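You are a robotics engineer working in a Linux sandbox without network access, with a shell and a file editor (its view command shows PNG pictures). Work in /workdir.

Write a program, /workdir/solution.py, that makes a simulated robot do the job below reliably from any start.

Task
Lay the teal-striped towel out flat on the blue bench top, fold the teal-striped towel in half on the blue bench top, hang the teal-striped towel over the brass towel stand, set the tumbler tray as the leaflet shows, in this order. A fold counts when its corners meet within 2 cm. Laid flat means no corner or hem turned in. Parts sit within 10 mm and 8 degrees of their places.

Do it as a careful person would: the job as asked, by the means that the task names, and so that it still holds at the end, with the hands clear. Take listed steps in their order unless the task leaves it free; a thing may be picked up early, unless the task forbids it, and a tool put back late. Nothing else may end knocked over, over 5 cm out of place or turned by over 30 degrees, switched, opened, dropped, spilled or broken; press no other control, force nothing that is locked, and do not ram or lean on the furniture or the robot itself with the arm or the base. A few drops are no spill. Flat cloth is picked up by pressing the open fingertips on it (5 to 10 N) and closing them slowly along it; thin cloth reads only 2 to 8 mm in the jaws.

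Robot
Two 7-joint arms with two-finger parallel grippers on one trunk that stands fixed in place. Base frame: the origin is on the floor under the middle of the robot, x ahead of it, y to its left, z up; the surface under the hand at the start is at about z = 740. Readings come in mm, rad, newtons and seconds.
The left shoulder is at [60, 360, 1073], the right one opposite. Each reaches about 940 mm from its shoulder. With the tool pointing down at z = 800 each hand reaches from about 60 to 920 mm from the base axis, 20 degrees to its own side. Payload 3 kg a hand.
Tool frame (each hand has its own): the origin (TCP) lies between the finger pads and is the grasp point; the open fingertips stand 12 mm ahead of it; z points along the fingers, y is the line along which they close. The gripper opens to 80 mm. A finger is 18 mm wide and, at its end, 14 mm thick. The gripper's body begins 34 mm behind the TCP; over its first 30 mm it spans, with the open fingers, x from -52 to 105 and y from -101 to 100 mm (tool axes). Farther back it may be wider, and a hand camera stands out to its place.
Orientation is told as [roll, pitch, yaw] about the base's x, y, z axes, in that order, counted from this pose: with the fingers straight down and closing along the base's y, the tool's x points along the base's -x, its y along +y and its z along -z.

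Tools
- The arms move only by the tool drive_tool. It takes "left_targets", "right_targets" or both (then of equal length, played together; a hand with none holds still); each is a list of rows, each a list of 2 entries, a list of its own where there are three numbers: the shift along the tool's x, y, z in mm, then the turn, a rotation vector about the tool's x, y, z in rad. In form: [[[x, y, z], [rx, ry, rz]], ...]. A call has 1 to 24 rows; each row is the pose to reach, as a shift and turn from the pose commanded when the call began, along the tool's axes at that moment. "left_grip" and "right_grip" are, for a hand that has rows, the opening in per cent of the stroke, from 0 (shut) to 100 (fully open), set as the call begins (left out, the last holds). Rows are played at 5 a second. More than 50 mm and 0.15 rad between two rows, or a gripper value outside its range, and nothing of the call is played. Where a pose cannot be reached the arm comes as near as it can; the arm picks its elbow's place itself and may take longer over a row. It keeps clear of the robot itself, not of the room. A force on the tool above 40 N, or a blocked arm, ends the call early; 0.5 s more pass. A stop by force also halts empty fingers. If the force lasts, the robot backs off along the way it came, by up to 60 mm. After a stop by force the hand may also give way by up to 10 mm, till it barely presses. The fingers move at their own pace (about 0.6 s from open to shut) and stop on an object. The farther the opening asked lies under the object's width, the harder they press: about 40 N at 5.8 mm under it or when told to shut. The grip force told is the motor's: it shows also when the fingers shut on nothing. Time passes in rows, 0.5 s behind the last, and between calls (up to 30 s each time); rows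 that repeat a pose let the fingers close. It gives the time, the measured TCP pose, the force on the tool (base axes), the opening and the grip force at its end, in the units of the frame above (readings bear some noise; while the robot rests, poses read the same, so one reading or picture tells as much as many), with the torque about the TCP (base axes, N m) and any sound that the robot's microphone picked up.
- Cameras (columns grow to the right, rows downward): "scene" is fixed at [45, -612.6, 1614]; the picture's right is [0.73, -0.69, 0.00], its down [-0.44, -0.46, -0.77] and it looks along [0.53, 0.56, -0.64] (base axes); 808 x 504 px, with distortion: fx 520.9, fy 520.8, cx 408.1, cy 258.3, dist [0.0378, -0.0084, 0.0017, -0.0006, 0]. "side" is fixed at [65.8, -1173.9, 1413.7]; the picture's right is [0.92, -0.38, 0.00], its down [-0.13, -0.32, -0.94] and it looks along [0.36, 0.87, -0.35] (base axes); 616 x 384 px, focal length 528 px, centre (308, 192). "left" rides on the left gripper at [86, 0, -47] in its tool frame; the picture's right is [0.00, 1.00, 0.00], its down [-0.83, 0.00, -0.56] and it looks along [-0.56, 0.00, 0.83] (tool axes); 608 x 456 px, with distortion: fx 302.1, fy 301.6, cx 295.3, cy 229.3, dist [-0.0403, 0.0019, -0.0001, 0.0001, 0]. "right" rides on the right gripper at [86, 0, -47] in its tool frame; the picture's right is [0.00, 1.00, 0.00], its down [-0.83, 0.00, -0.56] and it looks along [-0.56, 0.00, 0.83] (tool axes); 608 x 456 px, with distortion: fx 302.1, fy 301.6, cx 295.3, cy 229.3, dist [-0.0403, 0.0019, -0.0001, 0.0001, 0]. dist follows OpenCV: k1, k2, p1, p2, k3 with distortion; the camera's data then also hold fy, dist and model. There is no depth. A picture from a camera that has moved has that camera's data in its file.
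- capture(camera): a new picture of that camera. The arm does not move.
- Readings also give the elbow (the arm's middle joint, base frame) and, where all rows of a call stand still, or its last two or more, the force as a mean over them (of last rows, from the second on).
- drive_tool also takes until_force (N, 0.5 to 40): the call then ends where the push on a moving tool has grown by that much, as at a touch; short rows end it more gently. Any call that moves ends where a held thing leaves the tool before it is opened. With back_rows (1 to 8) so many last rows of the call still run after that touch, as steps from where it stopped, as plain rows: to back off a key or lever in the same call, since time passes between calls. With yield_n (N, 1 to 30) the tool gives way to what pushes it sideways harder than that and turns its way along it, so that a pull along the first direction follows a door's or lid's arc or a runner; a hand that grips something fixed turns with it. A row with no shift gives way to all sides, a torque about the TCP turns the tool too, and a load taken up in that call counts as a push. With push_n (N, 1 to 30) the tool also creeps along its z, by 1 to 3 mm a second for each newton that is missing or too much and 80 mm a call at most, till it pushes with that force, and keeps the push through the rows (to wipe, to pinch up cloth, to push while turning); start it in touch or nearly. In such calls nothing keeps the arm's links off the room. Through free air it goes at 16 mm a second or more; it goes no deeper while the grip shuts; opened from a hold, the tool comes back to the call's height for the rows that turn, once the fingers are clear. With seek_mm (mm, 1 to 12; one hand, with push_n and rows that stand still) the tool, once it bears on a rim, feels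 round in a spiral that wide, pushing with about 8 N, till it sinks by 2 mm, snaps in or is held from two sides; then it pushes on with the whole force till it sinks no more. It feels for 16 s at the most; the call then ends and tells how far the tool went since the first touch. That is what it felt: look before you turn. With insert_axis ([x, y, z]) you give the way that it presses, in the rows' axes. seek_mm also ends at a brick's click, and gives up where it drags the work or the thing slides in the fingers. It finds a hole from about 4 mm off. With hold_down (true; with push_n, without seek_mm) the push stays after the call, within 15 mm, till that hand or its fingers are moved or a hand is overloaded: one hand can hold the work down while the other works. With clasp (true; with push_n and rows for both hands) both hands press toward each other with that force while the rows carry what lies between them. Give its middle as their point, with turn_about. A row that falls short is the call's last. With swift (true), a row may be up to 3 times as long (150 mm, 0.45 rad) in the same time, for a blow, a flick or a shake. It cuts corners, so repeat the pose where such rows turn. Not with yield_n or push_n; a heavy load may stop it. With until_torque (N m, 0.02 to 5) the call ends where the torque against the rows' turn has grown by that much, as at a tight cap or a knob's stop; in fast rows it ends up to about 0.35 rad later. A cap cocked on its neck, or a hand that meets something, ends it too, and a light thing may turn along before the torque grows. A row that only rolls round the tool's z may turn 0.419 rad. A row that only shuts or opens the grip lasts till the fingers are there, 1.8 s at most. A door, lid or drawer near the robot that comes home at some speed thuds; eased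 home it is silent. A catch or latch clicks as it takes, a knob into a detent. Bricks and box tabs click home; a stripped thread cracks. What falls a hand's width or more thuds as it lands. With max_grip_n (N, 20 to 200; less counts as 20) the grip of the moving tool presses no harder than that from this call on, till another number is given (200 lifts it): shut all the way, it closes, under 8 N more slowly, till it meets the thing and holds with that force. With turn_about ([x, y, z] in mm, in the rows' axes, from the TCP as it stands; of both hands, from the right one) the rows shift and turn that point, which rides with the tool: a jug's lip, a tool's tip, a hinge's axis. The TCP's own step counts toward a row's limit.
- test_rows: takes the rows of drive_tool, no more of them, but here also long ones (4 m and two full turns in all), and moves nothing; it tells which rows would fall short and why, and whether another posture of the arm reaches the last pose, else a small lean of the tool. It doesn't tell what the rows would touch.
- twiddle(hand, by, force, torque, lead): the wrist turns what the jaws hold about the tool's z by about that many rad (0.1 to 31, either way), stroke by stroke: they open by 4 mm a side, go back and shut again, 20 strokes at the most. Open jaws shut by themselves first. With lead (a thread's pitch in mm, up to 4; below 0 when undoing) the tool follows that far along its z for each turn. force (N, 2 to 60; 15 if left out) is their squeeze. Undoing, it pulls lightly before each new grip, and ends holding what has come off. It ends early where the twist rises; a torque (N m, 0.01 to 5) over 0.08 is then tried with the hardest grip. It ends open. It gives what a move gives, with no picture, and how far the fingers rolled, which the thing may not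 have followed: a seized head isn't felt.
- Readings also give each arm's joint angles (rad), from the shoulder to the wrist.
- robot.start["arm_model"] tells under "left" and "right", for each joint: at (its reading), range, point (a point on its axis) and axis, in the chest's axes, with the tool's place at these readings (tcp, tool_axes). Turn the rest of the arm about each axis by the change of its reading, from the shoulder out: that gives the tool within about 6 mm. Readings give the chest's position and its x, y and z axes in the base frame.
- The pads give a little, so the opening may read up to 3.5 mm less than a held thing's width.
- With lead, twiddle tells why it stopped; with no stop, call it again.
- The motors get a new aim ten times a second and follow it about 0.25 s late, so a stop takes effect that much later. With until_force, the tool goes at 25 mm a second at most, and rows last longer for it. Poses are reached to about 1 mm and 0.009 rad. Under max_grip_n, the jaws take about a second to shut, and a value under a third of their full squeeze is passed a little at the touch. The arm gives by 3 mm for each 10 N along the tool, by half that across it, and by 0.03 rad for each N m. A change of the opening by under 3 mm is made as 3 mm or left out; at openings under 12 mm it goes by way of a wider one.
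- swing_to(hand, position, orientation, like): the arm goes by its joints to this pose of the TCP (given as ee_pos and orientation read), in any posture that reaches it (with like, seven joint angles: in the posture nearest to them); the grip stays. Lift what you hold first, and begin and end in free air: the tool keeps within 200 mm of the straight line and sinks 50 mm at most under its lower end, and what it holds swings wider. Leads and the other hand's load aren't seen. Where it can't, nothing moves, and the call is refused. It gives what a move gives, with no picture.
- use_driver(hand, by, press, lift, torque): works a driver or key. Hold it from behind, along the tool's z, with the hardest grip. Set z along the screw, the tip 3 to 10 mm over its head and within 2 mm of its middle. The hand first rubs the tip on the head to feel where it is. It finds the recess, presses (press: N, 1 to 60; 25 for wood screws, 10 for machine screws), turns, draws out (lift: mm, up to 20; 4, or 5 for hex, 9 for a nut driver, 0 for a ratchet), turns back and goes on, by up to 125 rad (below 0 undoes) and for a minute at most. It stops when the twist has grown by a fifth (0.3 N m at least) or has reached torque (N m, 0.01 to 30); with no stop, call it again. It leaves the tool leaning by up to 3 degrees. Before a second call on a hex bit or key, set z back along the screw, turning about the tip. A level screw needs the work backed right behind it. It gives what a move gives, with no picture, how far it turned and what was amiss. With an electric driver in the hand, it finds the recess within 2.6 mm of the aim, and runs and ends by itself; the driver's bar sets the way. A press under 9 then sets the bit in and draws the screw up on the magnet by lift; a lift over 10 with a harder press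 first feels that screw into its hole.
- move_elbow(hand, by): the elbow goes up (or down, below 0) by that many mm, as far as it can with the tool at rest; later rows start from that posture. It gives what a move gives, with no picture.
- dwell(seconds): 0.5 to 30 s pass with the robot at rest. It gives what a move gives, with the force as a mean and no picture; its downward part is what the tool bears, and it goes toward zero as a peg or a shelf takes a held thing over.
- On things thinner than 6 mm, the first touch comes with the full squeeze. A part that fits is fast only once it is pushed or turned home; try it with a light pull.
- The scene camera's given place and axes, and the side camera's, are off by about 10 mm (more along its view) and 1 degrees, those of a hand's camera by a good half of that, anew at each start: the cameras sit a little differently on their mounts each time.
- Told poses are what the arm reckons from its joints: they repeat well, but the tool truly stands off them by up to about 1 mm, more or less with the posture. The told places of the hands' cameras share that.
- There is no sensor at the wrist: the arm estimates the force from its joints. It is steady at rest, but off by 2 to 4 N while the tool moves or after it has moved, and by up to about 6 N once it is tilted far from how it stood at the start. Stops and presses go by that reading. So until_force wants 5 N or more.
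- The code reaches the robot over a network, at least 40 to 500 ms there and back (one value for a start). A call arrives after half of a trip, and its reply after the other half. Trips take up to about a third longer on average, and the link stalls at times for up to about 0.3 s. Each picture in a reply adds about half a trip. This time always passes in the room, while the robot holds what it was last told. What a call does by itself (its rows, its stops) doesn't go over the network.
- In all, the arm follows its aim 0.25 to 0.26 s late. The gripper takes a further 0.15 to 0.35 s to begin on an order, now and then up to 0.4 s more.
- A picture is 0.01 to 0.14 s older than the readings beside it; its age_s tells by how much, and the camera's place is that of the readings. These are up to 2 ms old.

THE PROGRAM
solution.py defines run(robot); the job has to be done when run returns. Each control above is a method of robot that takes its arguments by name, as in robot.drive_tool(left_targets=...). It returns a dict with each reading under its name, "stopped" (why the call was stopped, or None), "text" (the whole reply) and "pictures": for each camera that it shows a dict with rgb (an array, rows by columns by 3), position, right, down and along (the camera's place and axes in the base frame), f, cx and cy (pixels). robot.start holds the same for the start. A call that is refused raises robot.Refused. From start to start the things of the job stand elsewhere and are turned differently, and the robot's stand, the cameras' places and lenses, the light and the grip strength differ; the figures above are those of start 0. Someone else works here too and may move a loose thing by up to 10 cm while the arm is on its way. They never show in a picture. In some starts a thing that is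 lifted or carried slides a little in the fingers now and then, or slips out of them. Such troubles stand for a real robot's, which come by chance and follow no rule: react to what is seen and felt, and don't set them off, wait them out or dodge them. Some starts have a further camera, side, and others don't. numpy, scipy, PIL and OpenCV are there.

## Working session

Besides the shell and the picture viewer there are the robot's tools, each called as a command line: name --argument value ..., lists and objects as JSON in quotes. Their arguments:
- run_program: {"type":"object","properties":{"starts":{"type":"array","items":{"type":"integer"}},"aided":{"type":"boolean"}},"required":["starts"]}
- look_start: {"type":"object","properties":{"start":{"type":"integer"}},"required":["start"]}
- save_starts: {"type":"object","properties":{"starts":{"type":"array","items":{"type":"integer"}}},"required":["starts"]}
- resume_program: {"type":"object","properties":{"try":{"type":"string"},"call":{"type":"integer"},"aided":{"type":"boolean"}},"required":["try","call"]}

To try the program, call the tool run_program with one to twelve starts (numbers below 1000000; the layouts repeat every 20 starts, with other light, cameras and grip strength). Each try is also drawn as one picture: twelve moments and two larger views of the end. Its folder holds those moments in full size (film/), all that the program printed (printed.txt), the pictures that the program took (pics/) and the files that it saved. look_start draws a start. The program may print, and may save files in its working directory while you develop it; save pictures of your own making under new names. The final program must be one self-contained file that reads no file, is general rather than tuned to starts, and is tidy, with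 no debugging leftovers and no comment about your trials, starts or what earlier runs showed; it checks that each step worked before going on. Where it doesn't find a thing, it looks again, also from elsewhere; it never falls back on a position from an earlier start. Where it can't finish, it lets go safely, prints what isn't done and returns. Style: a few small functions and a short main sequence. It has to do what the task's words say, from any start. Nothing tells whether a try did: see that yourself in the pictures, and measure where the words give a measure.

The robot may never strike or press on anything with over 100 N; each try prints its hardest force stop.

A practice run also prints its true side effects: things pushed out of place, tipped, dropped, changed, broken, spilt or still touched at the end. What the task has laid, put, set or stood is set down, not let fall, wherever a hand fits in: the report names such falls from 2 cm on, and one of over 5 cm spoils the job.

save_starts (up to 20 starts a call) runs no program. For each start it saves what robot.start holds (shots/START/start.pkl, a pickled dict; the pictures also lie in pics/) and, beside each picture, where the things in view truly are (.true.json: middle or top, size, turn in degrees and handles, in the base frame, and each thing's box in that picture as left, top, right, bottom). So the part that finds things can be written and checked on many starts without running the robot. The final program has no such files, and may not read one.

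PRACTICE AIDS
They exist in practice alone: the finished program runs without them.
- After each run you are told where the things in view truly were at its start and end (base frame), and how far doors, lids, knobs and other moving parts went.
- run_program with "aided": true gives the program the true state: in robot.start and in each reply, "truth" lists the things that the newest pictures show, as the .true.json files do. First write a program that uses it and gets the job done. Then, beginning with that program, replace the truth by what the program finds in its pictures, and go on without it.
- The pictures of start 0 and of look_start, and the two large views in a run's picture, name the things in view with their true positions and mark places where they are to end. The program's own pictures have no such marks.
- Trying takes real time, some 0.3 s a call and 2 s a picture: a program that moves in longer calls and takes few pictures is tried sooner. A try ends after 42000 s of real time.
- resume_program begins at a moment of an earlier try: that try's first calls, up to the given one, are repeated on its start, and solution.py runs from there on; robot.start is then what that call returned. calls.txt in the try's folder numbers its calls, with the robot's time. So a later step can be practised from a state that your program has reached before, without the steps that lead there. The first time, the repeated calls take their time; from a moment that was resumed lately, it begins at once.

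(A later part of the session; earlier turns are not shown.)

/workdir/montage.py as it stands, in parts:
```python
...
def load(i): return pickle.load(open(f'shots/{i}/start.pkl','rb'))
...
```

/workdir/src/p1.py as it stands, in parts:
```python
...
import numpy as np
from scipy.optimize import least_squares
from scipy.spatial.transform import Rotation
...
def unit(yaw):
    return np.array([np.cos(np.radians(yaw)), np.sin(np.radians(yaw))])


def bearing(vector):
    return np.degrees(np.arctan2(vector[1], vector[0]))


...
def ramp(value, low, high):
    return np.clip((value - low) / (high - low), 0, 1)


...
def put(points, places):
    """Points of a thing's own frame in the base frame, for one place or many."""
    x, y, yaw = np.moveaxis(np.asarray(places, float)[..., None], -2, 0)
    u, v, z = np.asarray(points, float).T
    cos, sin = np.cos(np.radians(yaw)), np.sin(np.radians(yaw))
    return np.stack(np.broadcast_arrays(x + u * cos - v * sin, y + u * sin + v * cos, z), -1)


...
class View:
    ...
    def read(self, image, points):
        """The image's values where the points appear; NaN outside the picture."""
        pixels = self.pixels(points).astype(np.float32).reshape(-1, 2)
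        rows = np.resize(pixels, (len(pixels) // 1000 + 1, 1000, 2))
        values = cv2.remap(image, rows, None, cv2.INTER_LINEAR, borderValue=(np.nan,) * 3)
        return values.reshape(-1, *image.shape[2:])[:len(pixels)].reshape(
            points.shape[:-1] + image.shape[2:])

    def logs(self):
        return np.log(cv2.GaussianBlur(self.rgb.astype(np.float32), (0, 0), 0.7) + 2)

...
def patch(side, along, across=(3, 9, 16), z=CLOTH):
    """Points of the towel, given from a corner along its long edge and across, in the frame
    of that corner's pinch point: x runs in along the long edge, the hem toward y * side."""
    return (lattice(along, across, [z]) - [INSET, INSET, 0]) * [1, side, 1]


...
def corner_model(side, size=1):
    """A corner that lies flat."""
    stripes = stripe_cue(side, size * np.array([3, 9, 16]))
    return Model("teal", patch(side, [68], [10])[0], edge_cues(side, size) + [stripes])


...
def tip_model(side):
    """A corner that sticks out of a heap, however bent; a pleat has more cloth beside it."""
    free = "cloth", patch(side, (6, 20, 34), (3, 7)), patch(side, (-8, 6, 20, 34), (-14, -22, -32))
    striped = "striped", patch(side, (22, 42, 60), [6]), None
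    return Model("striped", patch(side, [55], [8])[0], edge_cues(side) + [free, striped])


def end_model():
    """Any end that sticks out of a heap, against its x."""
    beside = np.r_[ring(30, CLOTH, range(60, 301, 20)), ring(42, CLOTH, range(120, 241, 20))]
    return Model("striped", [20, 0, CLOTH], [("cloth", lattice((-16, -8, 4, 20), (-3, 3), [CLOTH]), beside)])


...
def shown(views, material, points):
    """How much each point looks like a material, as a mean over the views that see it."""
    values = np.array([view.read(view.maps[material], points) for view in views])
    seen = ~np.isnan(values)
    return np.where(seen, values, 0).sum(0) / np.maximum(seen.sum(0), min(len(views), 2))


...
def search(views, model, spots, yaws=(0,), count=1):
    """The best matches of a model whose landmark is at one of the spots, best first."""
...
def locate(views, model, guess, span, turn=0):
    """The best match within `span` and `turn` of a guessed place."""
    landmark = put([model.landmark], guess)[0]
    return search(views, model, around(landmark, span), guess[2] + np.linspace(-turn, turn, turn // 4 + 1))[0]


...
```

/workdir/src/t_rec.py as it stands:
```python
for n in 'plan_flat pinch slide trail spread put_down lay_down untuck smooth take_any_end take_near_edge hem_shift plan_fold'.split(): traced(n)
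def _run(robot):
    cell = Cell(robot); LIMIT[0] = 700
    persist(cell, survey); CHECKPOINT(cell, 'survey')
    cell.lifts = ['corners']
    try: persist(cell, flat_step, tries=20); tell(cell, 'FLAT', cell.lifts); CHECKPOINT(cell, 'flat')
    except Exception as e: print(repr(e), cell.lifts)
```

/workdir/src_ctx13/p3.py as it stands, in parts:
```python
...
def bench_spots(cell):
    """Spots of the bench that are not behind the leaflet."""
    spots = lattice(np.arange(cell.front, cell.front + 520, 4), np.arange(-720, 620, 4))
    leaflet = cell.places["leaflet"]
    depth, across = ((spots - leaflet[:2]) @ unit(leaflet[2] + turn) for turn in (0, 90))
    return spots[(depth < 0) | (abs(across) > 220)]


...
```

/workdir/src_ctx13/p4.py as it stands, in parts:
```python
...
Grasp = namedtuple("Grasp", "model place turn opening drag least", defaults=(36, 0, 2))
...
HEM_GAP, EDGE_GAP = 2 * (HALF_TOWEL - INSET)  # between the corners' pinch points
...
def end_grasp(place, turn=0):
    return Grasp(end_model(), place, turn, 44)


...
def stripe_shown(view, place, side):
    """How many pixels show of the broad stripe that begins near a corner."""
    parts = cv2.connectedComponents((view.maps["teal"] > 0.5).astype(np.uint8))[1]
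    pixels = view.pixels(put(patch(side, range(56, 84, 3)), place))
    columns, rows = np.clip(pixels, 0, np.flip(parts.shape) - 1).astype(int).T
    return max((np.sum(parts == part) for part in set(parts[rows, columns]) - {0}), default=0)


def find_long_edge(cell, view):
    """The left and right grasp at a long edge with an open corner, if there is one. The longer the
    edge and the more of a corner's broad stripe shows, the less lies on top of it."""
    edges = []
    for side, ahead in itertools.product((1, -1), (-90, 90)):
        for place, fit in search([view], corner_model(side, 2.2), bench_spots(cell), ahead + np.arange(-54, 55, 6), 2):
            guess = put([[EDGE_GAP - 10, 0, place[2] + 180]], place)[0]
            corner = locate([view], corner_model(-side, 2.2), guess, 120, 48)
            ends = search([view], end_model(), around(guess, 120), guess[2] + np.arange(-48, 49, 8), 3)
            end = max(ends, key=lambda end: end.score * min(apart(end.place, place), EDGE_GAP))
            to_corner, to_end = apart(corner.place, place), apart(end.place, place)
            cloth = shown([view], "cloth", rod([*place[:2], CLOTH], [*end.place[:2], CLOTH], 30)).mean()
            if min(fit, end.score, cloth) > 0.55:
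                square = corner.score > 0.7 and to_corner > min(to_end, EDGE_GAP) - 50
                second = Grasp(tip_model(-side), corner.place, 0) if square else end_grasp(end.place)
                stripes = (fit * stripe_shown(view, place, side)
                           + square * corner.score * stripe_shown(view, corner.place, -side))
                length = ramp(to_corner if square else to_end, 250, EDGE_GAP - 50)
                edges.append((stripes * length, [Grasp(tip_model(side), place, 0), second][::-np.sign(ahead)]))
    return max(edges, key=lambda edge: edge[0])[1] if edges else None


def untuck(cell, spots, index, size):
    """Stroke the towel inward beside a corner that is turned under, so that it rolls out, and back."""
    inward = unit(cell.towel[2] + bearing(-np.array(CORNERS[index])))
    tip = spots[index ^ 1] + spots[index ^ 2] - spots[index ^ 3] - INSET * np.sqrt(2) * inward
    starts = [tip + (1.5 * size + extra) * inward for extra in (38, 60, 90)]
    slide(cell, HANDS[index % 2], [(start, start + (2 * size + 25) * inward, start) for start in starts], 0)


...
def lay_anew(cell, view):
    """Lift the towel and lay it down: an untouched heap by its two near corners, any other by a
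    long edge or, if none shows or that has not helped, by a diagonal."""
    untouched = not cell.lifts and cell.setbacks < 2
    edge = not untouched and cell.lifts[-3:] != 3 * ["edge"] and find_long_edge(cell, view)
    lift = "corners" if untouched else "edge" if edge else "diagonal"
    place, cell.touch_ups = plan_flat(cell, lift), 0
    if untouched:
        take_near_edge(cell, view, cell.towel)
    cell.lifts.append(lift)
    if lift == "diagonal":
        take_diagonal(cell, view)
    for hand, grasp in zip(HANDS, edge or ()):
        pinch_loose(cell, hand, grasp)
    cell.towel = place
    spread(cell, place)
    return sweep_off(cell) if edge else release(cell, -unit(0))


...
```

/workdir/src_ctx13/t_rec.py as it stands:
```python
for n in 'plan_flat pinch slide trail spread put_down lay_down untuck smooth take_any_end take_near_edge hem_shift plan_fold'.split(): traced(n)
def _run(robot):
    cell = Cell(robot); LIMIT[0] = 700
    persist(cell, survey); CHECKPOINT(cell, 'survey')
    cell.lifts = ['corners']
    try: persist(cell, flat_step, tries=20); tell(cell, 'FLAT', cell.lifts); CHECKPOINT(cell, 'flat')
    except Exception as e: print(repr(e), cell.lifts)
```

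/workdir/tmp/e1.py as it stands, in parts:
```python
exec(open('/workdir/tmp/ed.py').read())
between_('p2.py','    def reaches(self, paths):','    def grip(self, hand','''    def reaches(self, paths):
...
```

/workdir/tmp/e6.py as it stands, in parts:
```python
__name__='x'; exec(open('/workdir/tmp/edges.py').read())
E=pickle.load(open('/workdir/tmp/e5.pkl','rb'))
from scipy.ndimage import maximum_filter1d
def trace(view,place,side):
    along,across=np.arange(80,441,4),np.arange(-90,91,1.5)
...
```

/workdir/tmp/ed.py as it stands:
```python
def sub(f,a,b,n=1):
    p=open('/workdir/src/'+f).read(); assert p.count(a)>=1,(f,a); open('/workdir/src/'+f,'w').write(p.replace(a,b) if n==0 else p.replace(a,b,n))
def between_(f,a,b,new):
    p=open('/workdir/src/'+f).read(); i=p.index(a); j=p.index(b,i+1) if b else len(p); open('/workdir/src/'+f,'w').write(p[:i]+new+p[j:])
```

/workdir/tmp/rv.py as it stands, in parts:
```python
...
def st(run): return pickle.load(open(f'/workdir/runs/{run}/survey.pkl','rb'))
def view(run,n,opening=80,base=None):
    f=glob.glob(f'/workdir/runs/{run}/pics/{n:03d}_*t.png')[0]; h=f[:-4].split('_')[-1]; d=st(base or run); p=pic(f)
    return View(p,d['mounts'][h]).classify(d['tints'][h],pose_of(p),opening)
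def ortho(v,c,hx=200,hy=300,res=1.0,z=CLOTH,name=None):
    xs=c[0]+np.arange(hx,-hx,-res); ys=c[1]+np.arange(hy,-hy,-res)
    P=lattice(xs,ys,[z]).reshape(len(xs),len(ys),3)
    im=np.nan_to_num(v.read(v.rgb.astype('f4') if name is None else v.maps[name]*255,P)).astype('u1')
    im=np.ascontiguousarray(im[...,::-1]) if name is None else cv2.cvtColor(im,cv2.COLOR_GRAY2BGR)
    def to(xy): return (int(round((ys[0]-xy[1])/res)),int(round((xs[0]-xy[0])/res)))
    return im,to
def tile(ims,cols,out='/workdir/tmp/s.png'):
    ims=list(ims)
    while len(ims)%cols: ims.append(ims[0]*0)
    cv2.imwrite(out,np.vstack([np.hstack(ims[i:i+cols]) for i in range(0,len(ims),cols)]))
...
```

View /workdir/tmp/s.png

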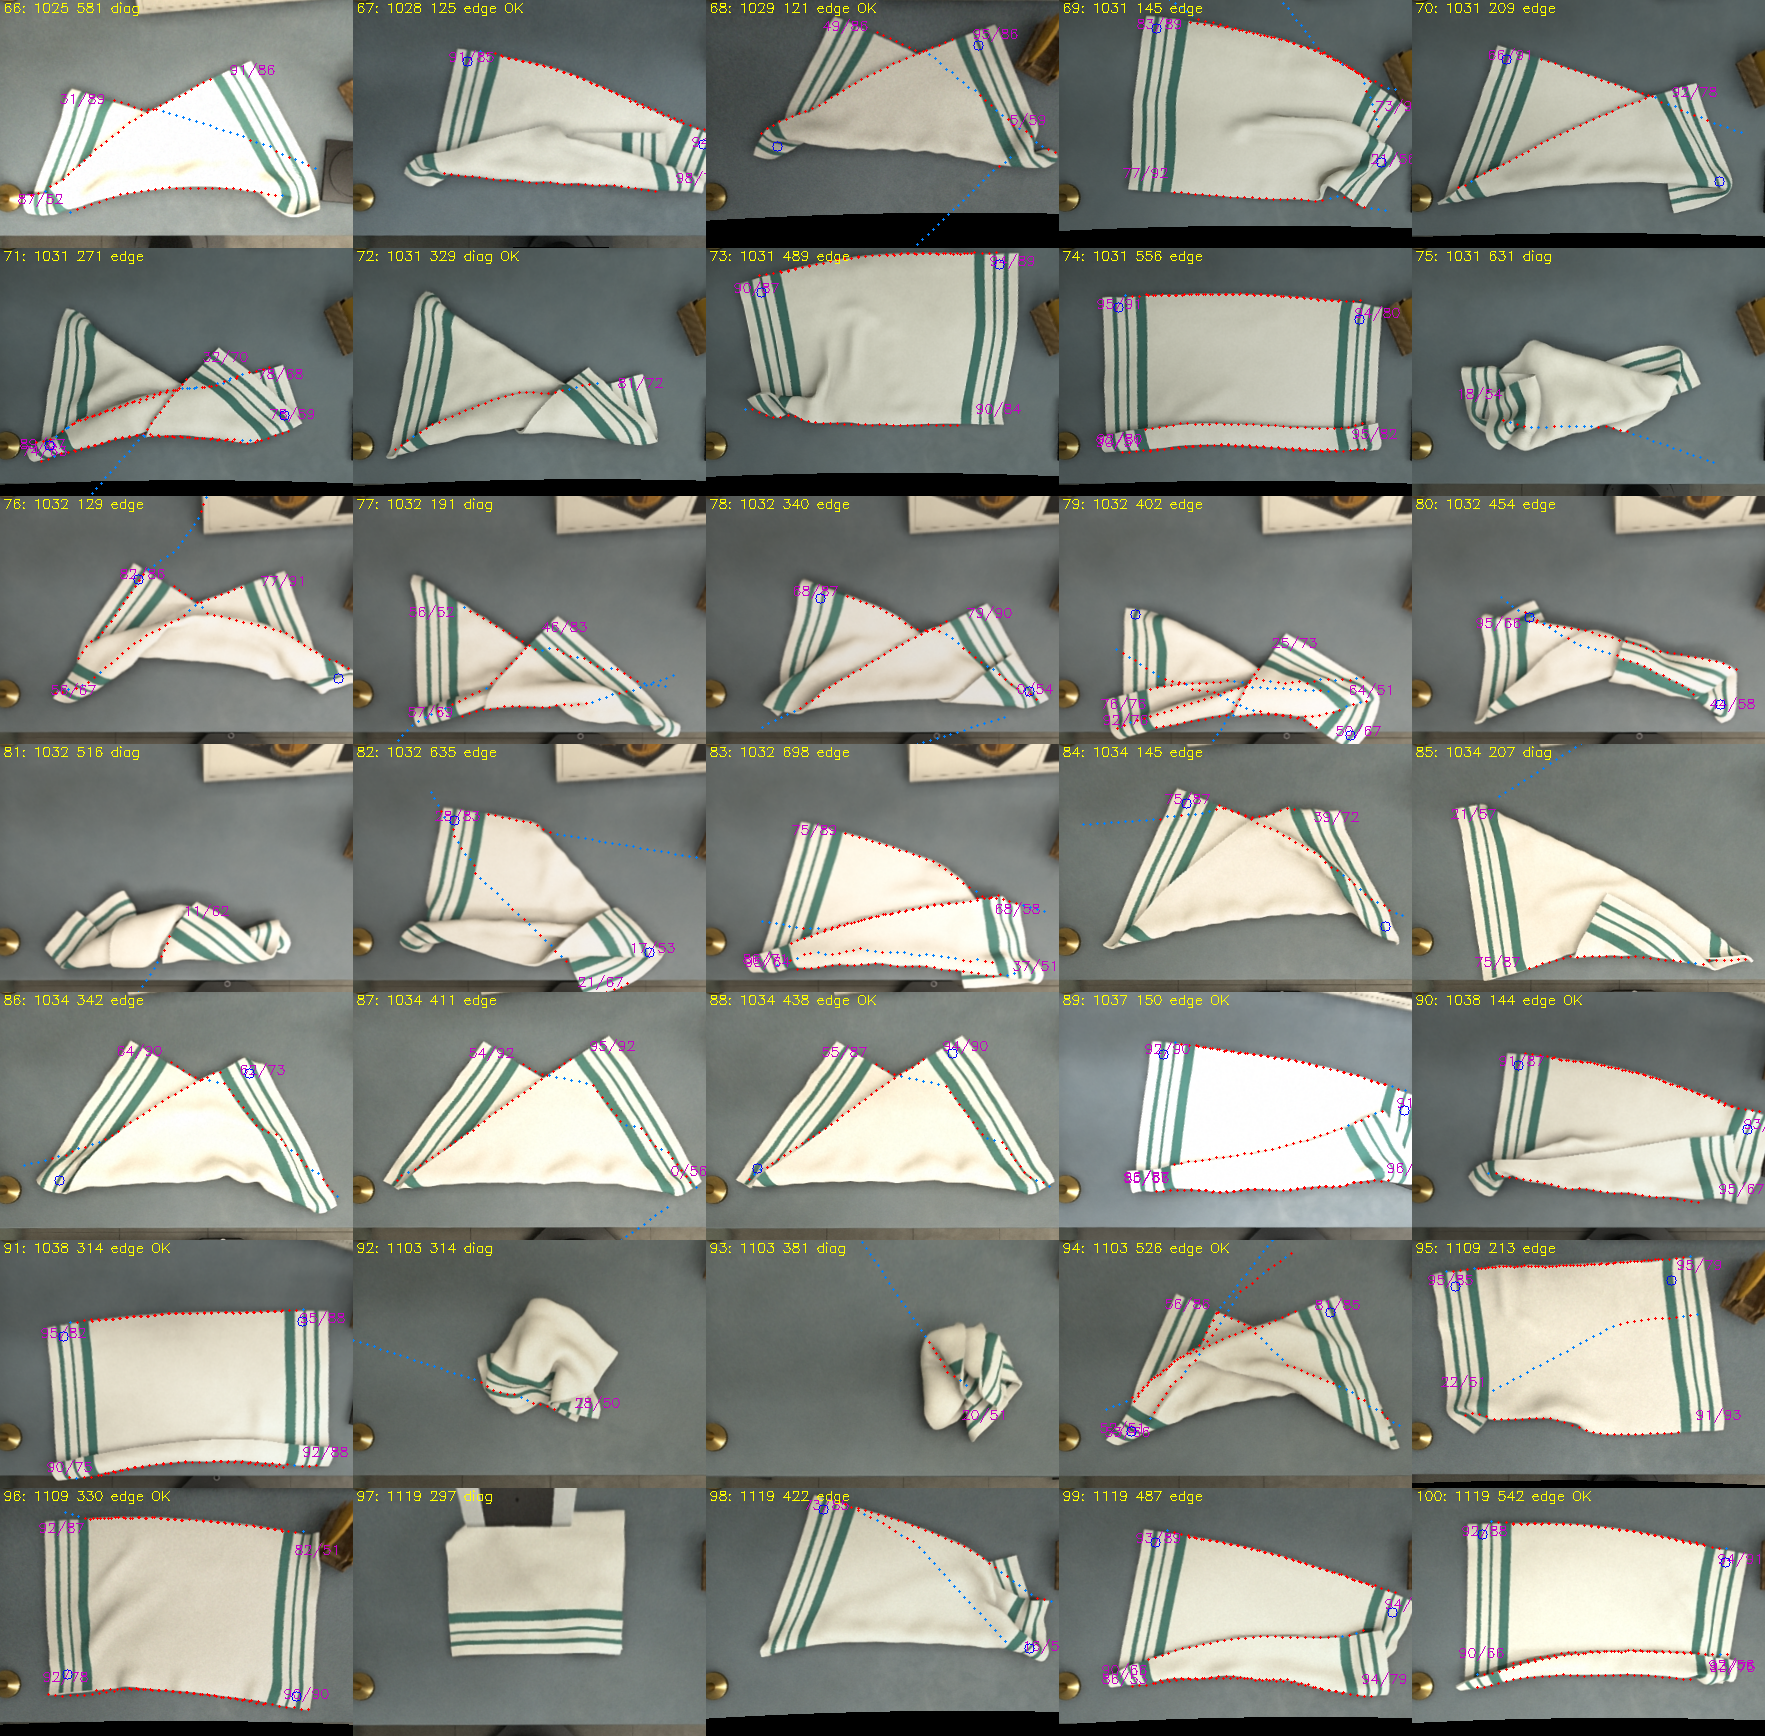

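```bash
cd /workdir && python3 - <<'E'
exec(open('/workdir/tmp/ed.py').read())
between_('p4.py','def find_long_edge(cell, view):','def untuck(','''def follow_edge(view, place, side):
    """Trace the shade along the long edge that begins at a corner. Gives the share of the edge
    that shows, and roughly the place of the corner at its other end."""
    along, across = np.arange(80, EDGE_GAP, 3), np.arange(-60, 160, 1.5)
    points = put(patch(side, along, across), place).reshape(len(along), -1, 3)
    light = np.nan_to_num(view.read(view.logs(), points)[..., 2])
    steps = ramp(np.roll(light, -3, 1) - light, 0.015, 0.06) * np.roll(shown([view], "cloth", points), -4, 1)
    sums = np.where(abs(across) < 9, 0, -np.inf)
    for row in steps:
        sums = np.maximum(sums, maximum_filter1d(sums, 3) - 0.15) + row
    bend = side * bearing([EDGE_GAP, across[sums.argmax()]])
    end = place[:2] + (EDGE_GAP - 10) * unit(place[2] + bend)
    return sums.max() / len(along), np.array([*end, place[2] + 1.5 * bend + 180])


def find_long_edge(cell, view):
    """The left and right grasp at a long edge with an open corner, if there is one. The more
    shows of the edge and of its corners' broad stripes, the less lies on top of it."""
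    edges = []
    for side, ahead in itertools.product((1, -1), (-90, 90)):
        for place, fit in search([view], corner_model(side, 2.2), bench_spots(cell), ahead + np.arange(-54, 55, 6), 2):
            share, guess = follow_edge(view, place, side)
            corner = locate([view], corner_model(-side, 2.2), guess, 50, 36)
            end = locate([view], end_model(), guess, 70, 48)
            square = corner.score > 0.7
            if min(fit, share, max(end.score, square)) > 0.55:
                second = Grasp(tip_model(-side), corner.place, 0) if square else end_grasp(end.place)
                stripes = (fit * stripe_shown(view, place, side)
                           + square * corner.score * stripe_shown(view, corner.place, -side))
                edges.append((stripes * share ** 4, [Grasp(tip_model(side), place, 0), second][::-np.sign(ahead)]))
    return max(edges, key=lambda edge: edge[0])[1] if edges else None


''')
sub('p1.py','from scipy.optimize','from scipy.ndimage import maximum_filter1d\nfrom scipy.optimize')
E
cat > tmp/e7.py <<'E'
__name__='x'; exec(open('/workdir/tmp/edges.py').read())
import types
E=pickle.load(open('/workdir/tmp/e5.pkl','rb')); ims=[]
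sel=eval(sys.argv[1])
for i in sel:
    e=E[i]; v=view(e['run'],e['n'],0); d=st(e['run']); cell=types.SimpleNamespace(**d)
    a,to=ortho(v,[d['front']+190,d['places']['stand'][1]-310],220,330,2.2)
    for g in find_long_edge(cell,v) or ():
        p=g.place; cv2.line(a,to(p[:2]-20*unit(p[2]+90)),to(p[:2]+20*unit(p[2]+90)),(0,0,255) if g.opening==36 else (255,0,255),2)
    for side,ahead,place,fit in e['C']:
        if fit>.55:
            s,g=follow_edge(v,place,side); cv2.putText(a,'%d'%(100*s),to(place[:2]+[25,20]),0,.4,(255,255,0),1)
    for h,(p,w) in e['g'].items():
        if e['kind']=='edge': cv2.circle(a,to(p),4,(255,0,0),1)
    cv2.putText(a,'%d: %s %s'%(i,e['kind'][:4],'OK' if e['ok'] else ''),(3,195),0,.45,(0,255,255),1); ims.append(a)
tile(ims,6)
E
python3 tmp/e7.py "range(53,101)"
```

```text
(no output)
```

View /workdir/tmp/s.png

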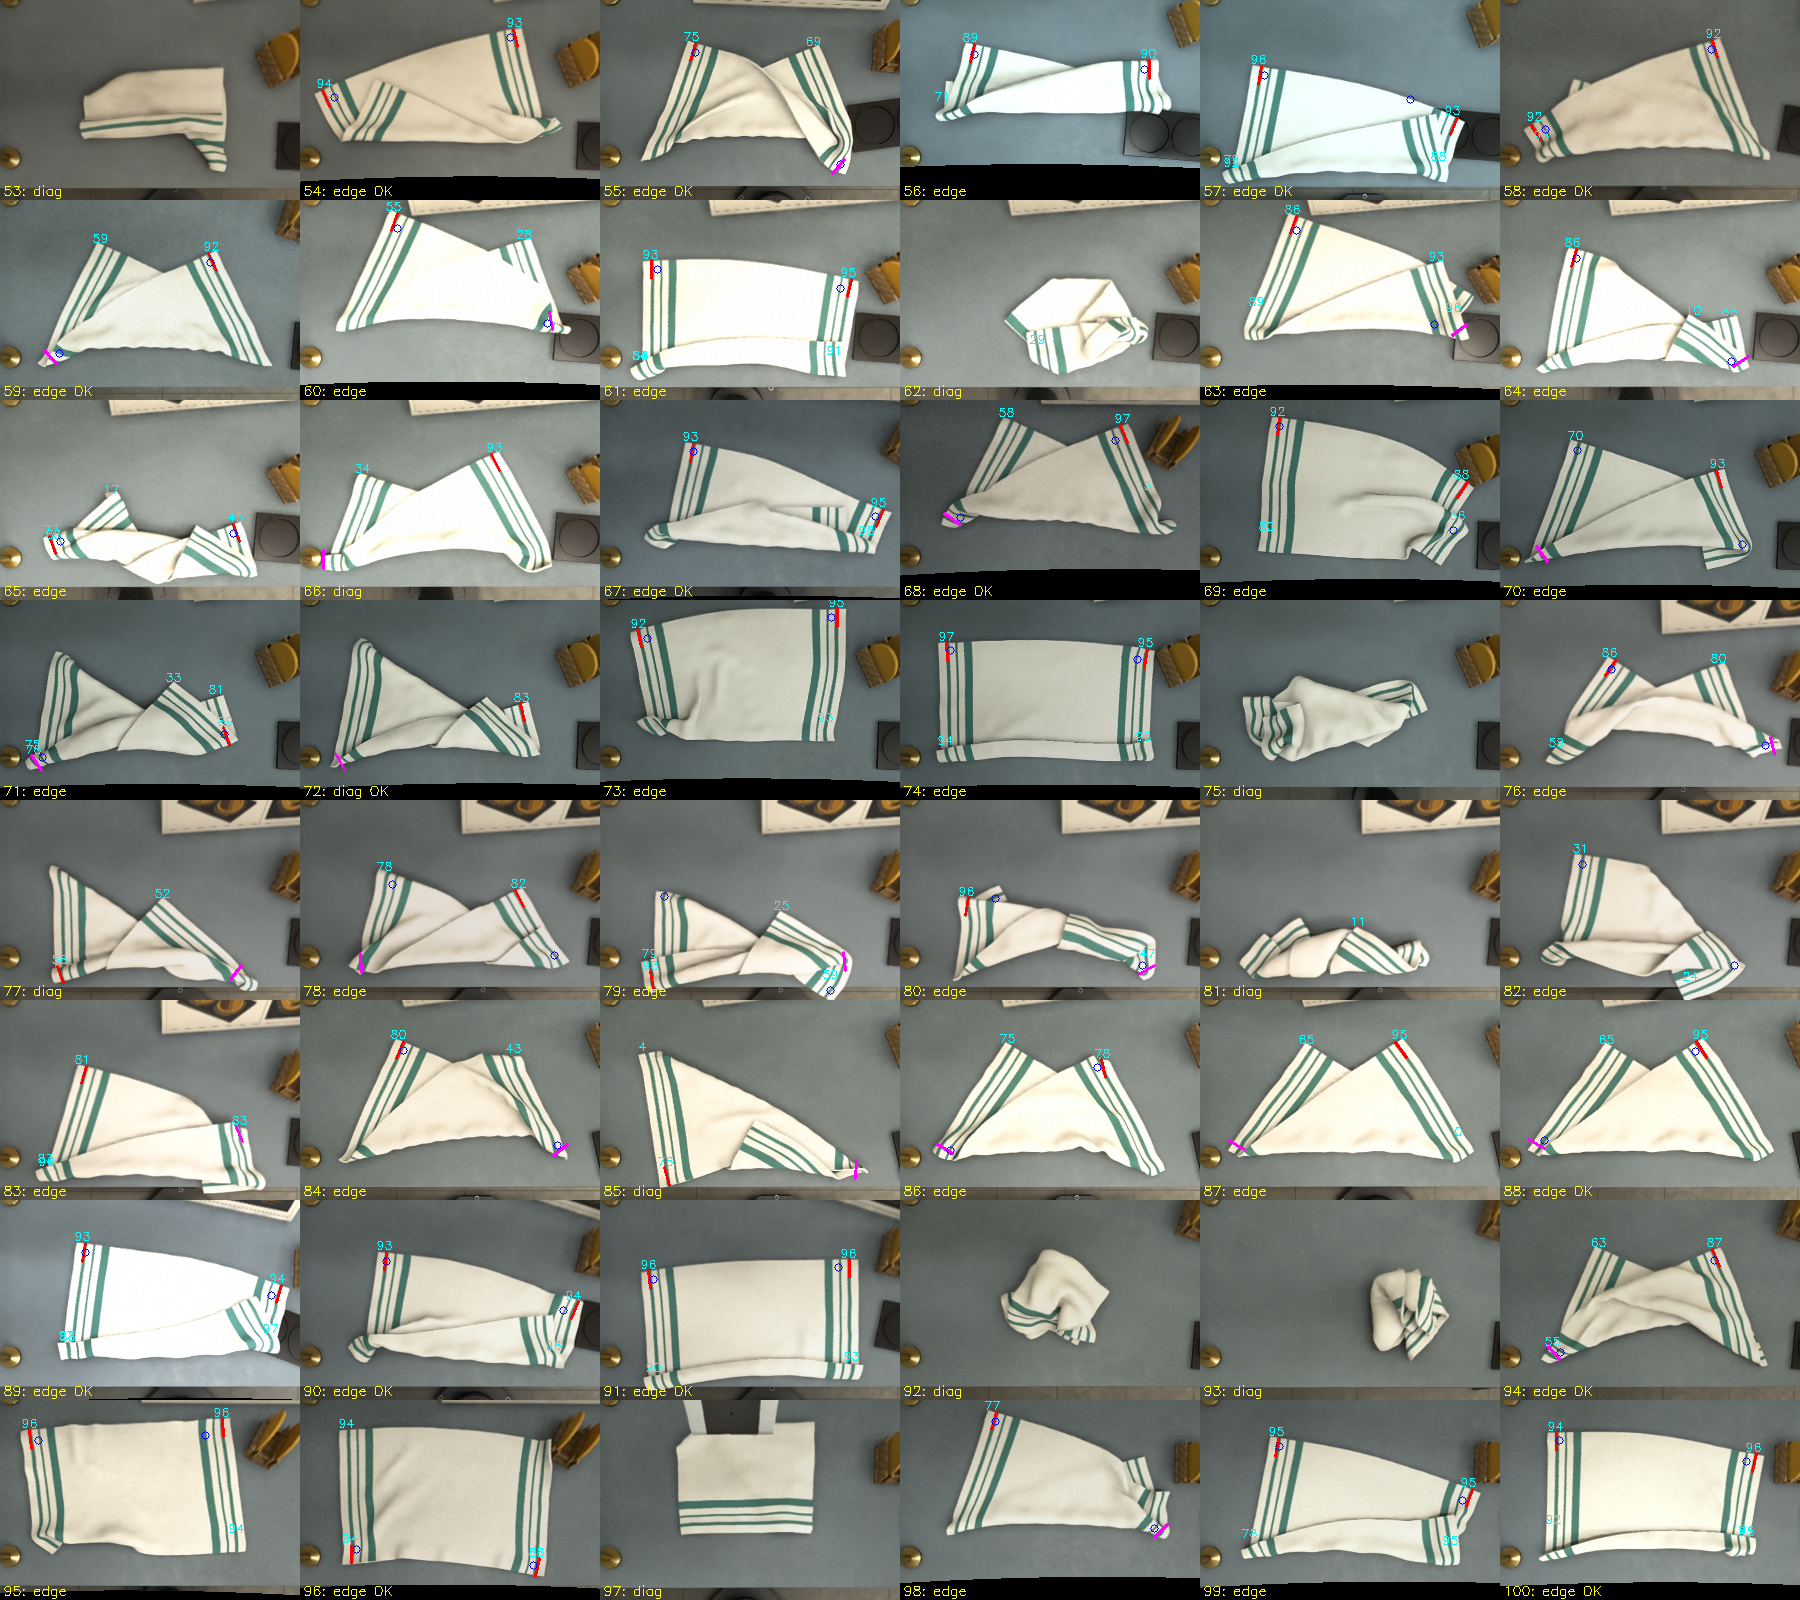

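```bash
cd /workdir && python3 - <<'E'
exec(open('/workdir/tmp/ed.py').read())
sub('p4.py','share ** 4','share ** 8')
sub('p4.py','''    edges = []
    for side, ahead''','''    edges, least = [], 0.88 if cell.lifts[-2:] == 2 * ["edge"] else 0.5
    for side, ahead''')
sub('p4.py','if min(fit, share, max(end.score, square)) > 0.55:','if share > least and fit > 0.55 and (square or end.score > 0.55):')
sub('p4.py','cell.lifts[-3:] != 3 * ["edge"]','cell.lifts[-5:] != 5 * ["edge"]')
E
sed -i 's/SimpleNamespace(\*\*d)/SimpleNamespace(lifts=[],**d)/' tmp/e7.py; python3 tmp/e7.py "list(range(0,53))+[63]"
```

```text
(no output)
```

View /workdir/tmp/s.png

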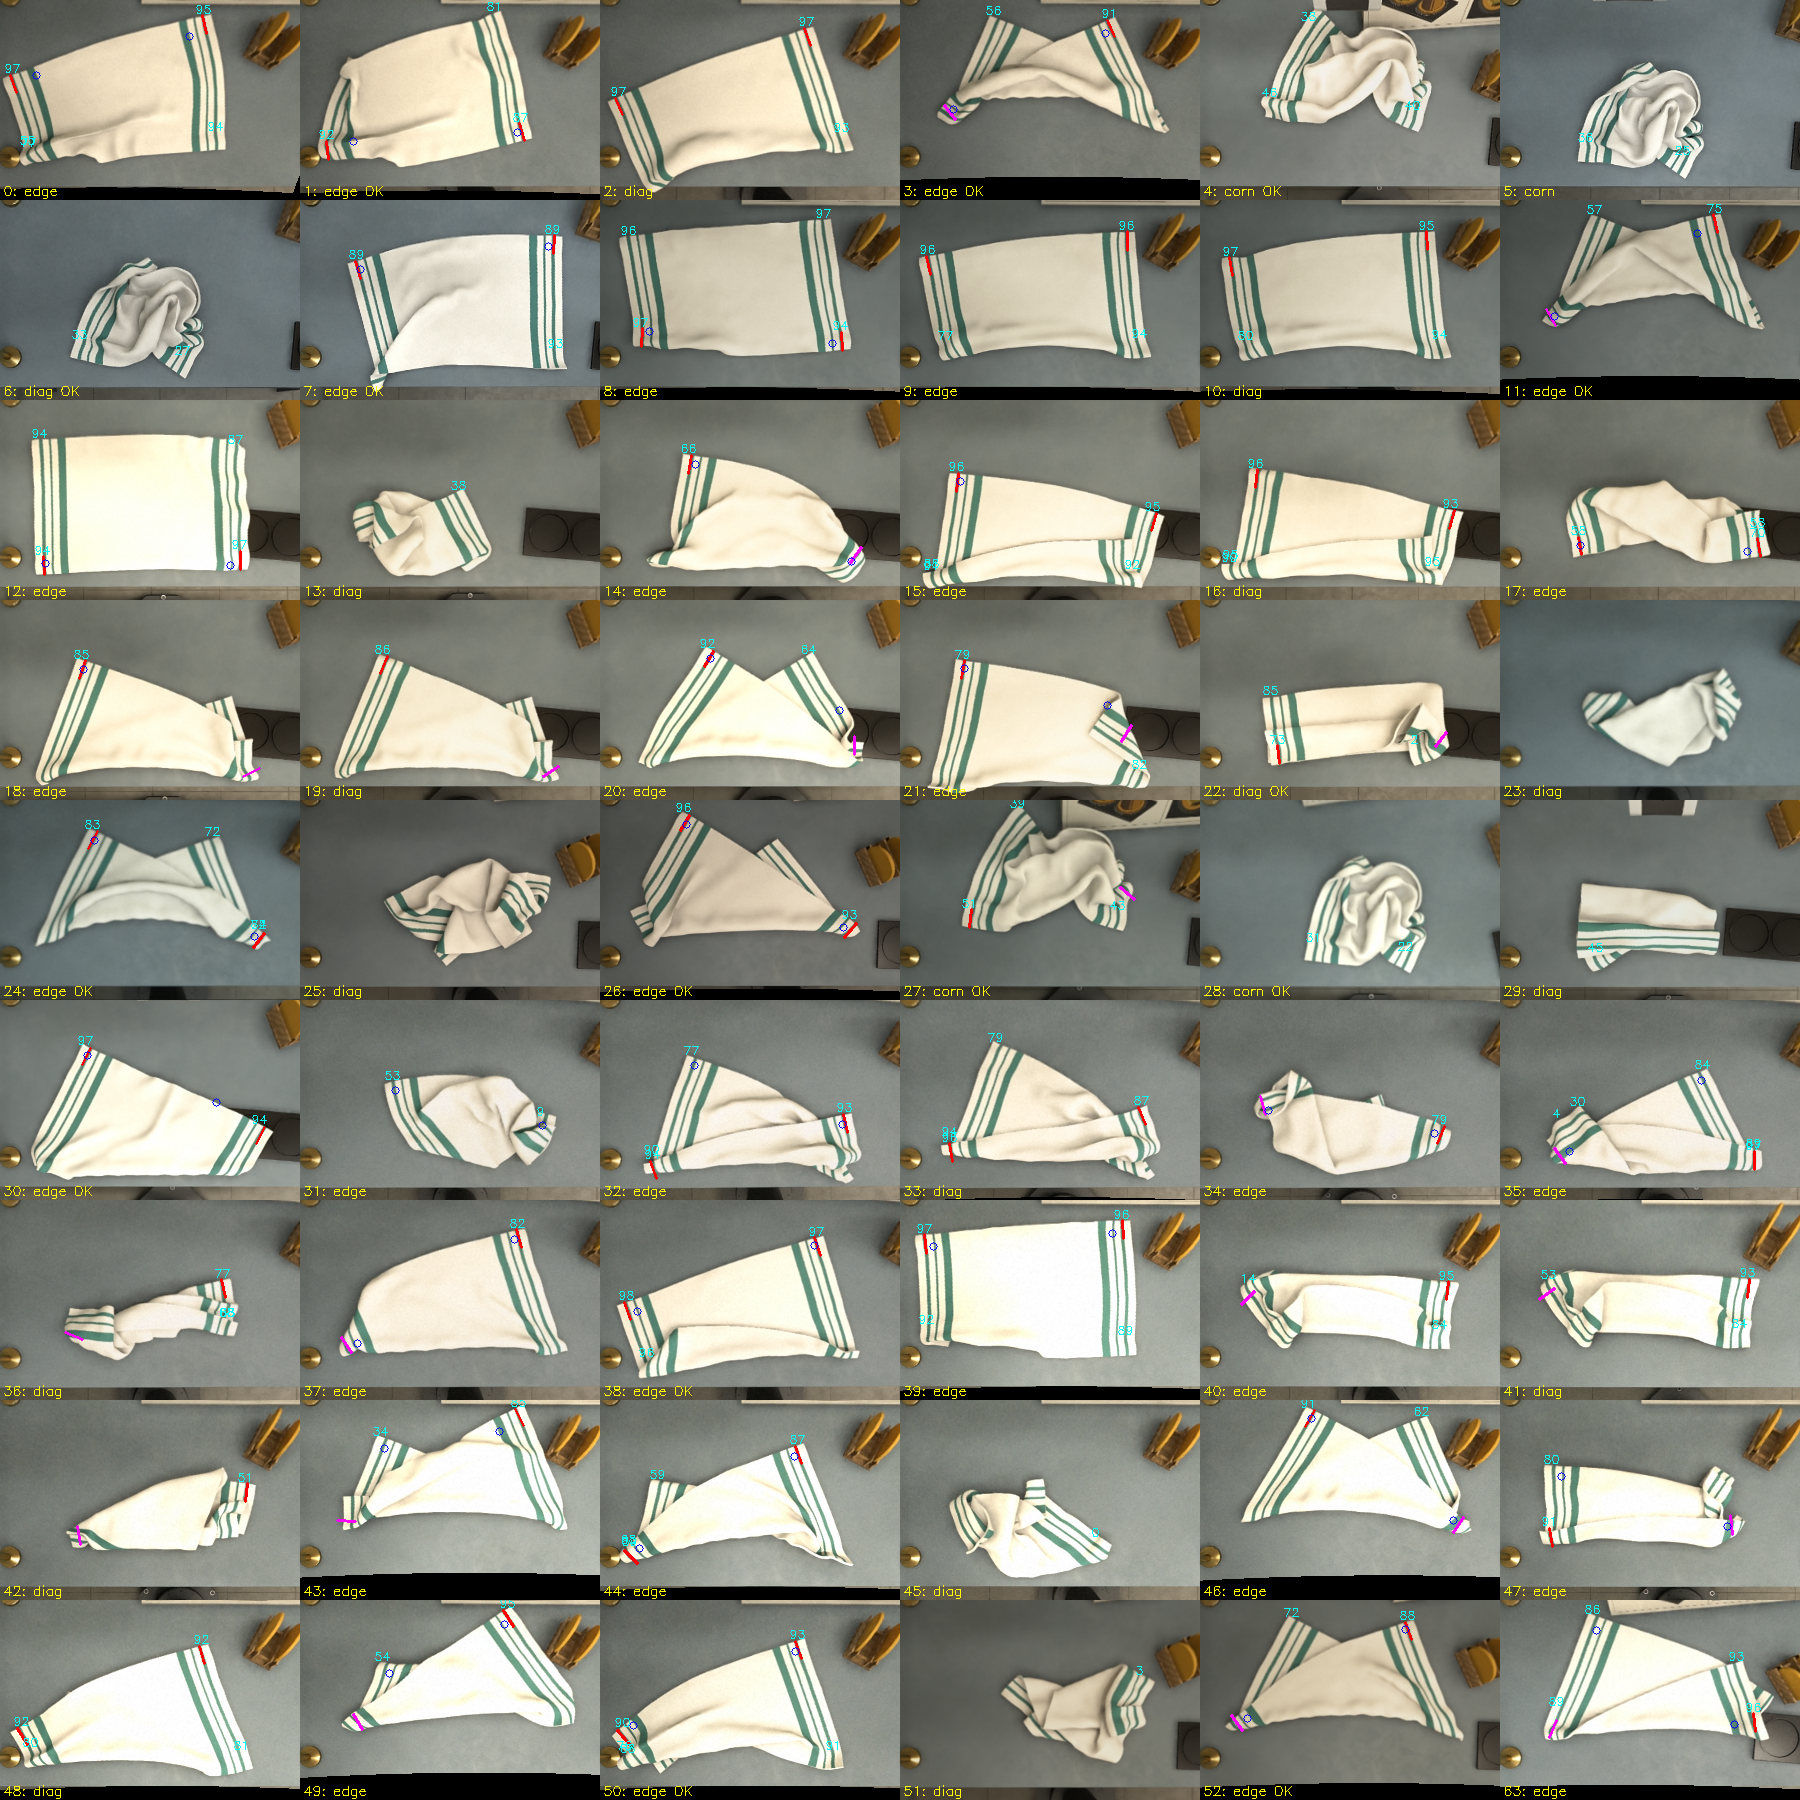

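```bash
cd /workdir && python3 - <<'E'
exec(open('/workdir/tmp/ed.py').read())
sub('p4.py','''                edges.append((stripes * share ** 8, [Grasp(tip_model(side), place, 0), second][::-np.sign(ahead)]))
''','''                doubt = 1 if square or side * ahead > 0 else 4     # on the robot's side it may be a mere crease
                grasps = [Grasp(tip_model(side), place, 0), second]
                edges.append((stripes * share ** 8 / doubt, grasps[::-np.sign(ahead)]))
''')
E
python3 tmp/e7.py "[35,47,63,85,64,22,77,71,79,83,60,21]"; ./make.sh src/dev.py src/t_rec.py
```

```text
1835 solution.py
```

View /workdir/tmp/s.png

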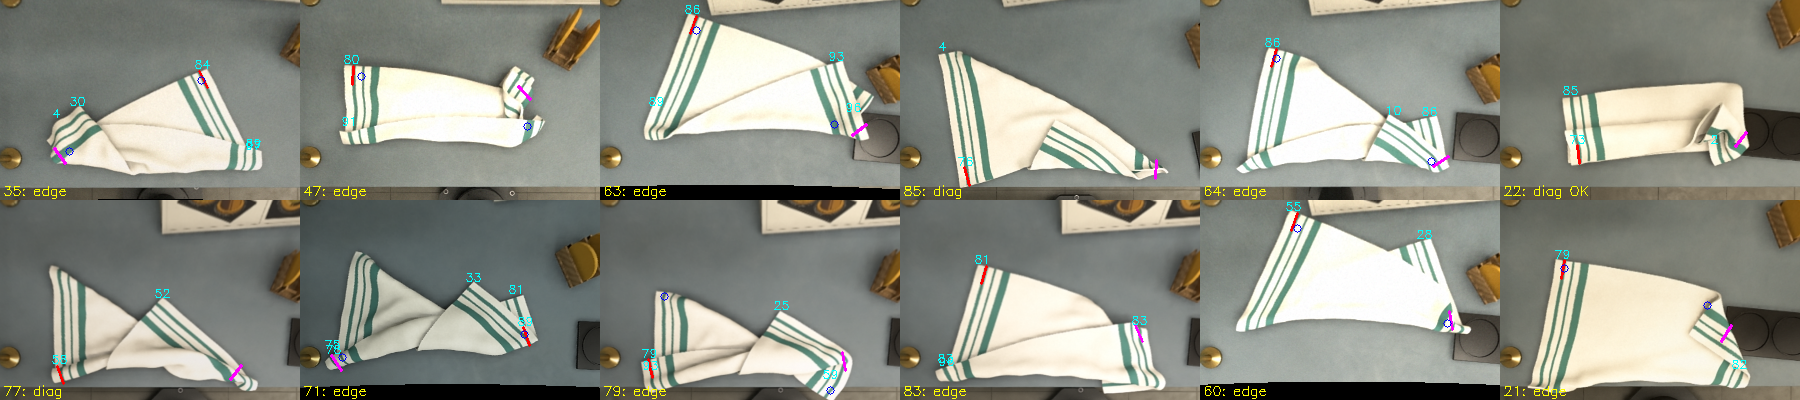

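run_program --starts '[1025,1031,1032,1120,1121,1124,1126,1127,1129,1133,1135,1137]'

```text
start 1025: the program ran to its end; ended at 333 s after 188 calls; force stops 0; side effects: none; picture: runs/106_start1025/film.png
truly, at the start (base frame, mm): 
truly, at the end (base frame, mm): 
[314.1] SETBACK an arm did not reach its pose flat_step>lay_anew>sweep_off>move
[332.4] FLAT ['corners', 'diagonal', 'diagonal', 'edge']

start 1031: the program ran to its end; ended at 254 s after 134 calls; force stops 0; side effects: none; picture: runs/106_start1031/film.png
truly, at the start (base frame, mm): 
truly, at the end (base frame, mm): 
[252.9] FLAT ['corners', 'diagonal', 'edge']

start 1032: the program ran to its end; ended at 435 s after 245 calls; force stops 1, the hardest at 40 N; side effects: none; picture: runs/106_start1032/film.png
truly, at the start (base frame, mm): 
truly, at the end (base frame, mm): 
[191.3] SETBACK stopped in row 4 (right hand): the held thing left the tool; the commanded pose is now the measured one flat_step>lay_anew>spread>carry>move
[373.7] SETBACK stopped in row 3 (right hand): the held thing left the tool; the commanded pose is now the measured one flat_step>lay_anew>spread>carry>move
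[434.2] FLAT ['corners', 'diagonal', 'edge', 'edge', 'edge', 'edge']

start 1120: the program ran to its end; ended at 700 s after 380 calls; force stops 0; side effects: service towel is still touched; picture: runs/106_start1120/film.png
truly, at the start (base frame, mm): 
truly, at the end (base frame, mm): 
[ 86.5] SETBACK stopped in row 3 (right hand): the held thing left the tool; the commanded pose is now the measured one flat_step>lay_anew>take_diagonal>take_lowest_corner>trail>move
[632.9] SETBACK stopped in row 3 (left hand): the held thing left the tool; the commanded pose is now the measured one flat_step>lay_anew>spread>carry>move
RuntimeError('dev time limit') ['corners', 'diagonal', 'diagonal', 'edge', 'edge', 'edge', 'edge', 'edge']

start 1121: the program ran to its end; ended at 376 s after 283 calls; force stops 0; side effects: none; picture: runs/106_start1121/film.png
truly, at the start (base frame, mm): 
truly, at the end (base frame, mm): 
[375.4] FLAT ['corners', 'diagonal', 'edge', 'edge']

start 1124: the program ran to its end; ended at 210 s after 125 calls; force stops 0; side effects: none; picture: runs/106_start1124/film.png
truly, at the start (base frame, mm): 
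truly, at the end (base frame, mm): 
[208.7] FLAT ['corners', 'diagonal', 'edge']

start 1126: the program ran to its end; ended at 275 s after 152 calls; force stops 0; side effects: none; picture: runs/106_start1126/film.png
truly, at the start (base frame, mm): 
truly, at the end (base frame, mm): 
[ 50.9] SETBACK stopped in row 3 (left hand): the held thing left the tool; the commanded pose is now the measured one flat_step>lay_anew>take_diagonal>take_lowest_corner>trail>move
[273.8] FLAT ['corners', 'diagonal', 'diagonal', 'edge']

start 1127: the program ran to its end; ended at 396 s after 215 calls; force stops 0; side effects: none; picture: runs/106_start1127/film.png
truly, at the start (base frame, mm): 
truly, at the end (base frame, mm): 
[ 49.3] SETBACK stopped in row 9 (left hand): the held thing left the tool; the commanded pose is now the measured one flat_step>lay_anew>take_diagonal>take_lowest_corner>trail>move
[394.3] FLAT ['corners', 'diagonal', 'diagonal', 'edge', 'edge']

start 1129: the program ran to its end; ended at 238 s after 138 calls; force stops 0; side effects: none; picture: runs/106_start1129/film.png
truly, at the start (base frame, mm): 
truly, at the end (base frame, mm): 
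[237.2] FLAT ['corners', 'diagonal', 'edge']

start 1133: the program ran to its end; ended at 417 s after 232 calls; force stops 0; side effects: none; picture: runs/106_start1133/film.png
truly, at the start (base frame, mm): 
truly, at the end (base frame, mm): 
[ 46.0] SETBACK stopped in row 3 (left hand): the held thing left the tool; the commanded pose is now the measured one flat_step>lay_anew>take_diagonal>take_lowest_corner>trail>move
[151.0] SETBACK stopped in row 3 (left hand): the held thing left the tool; the commanded pose is now the measured one flat_step>lay_anew>spread>carry>move
[415.4] FLAT ['corners', 'diagonal', 'diagonal', 'diagonal', 'edge']

start 1135: the program ran to its end; ended at 447 s after 267 calls; force stops 0; side effects: none; picture: runs/106_start1135/film.png
truly, at the start (base frame, mm): 
truly, at the end (base frame, mm): 
[ 42.0] SETBACK stopped in row 2 (left hand): the held thing left the tool; the commanded pose is now the measured one flat_step>lay_anew>take_diagonal>take_lowest_corner>trail>move
[446.3] FLAT ['corners', 'diagonal', 'diagonal', 'edge', 'diagonal', 'edge']

start 1137: the program ran to its end; ended at 414 s after 251 calls; force stops 0; side effects: none; picture: runs/106_start1137/film.png
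truly, at the start (base frame, mm): 
truly, at the end (base frame, mm): 
[413.9] FLAT ['corners', 'diagonal', 'edge', 'edge', 'edge']
```

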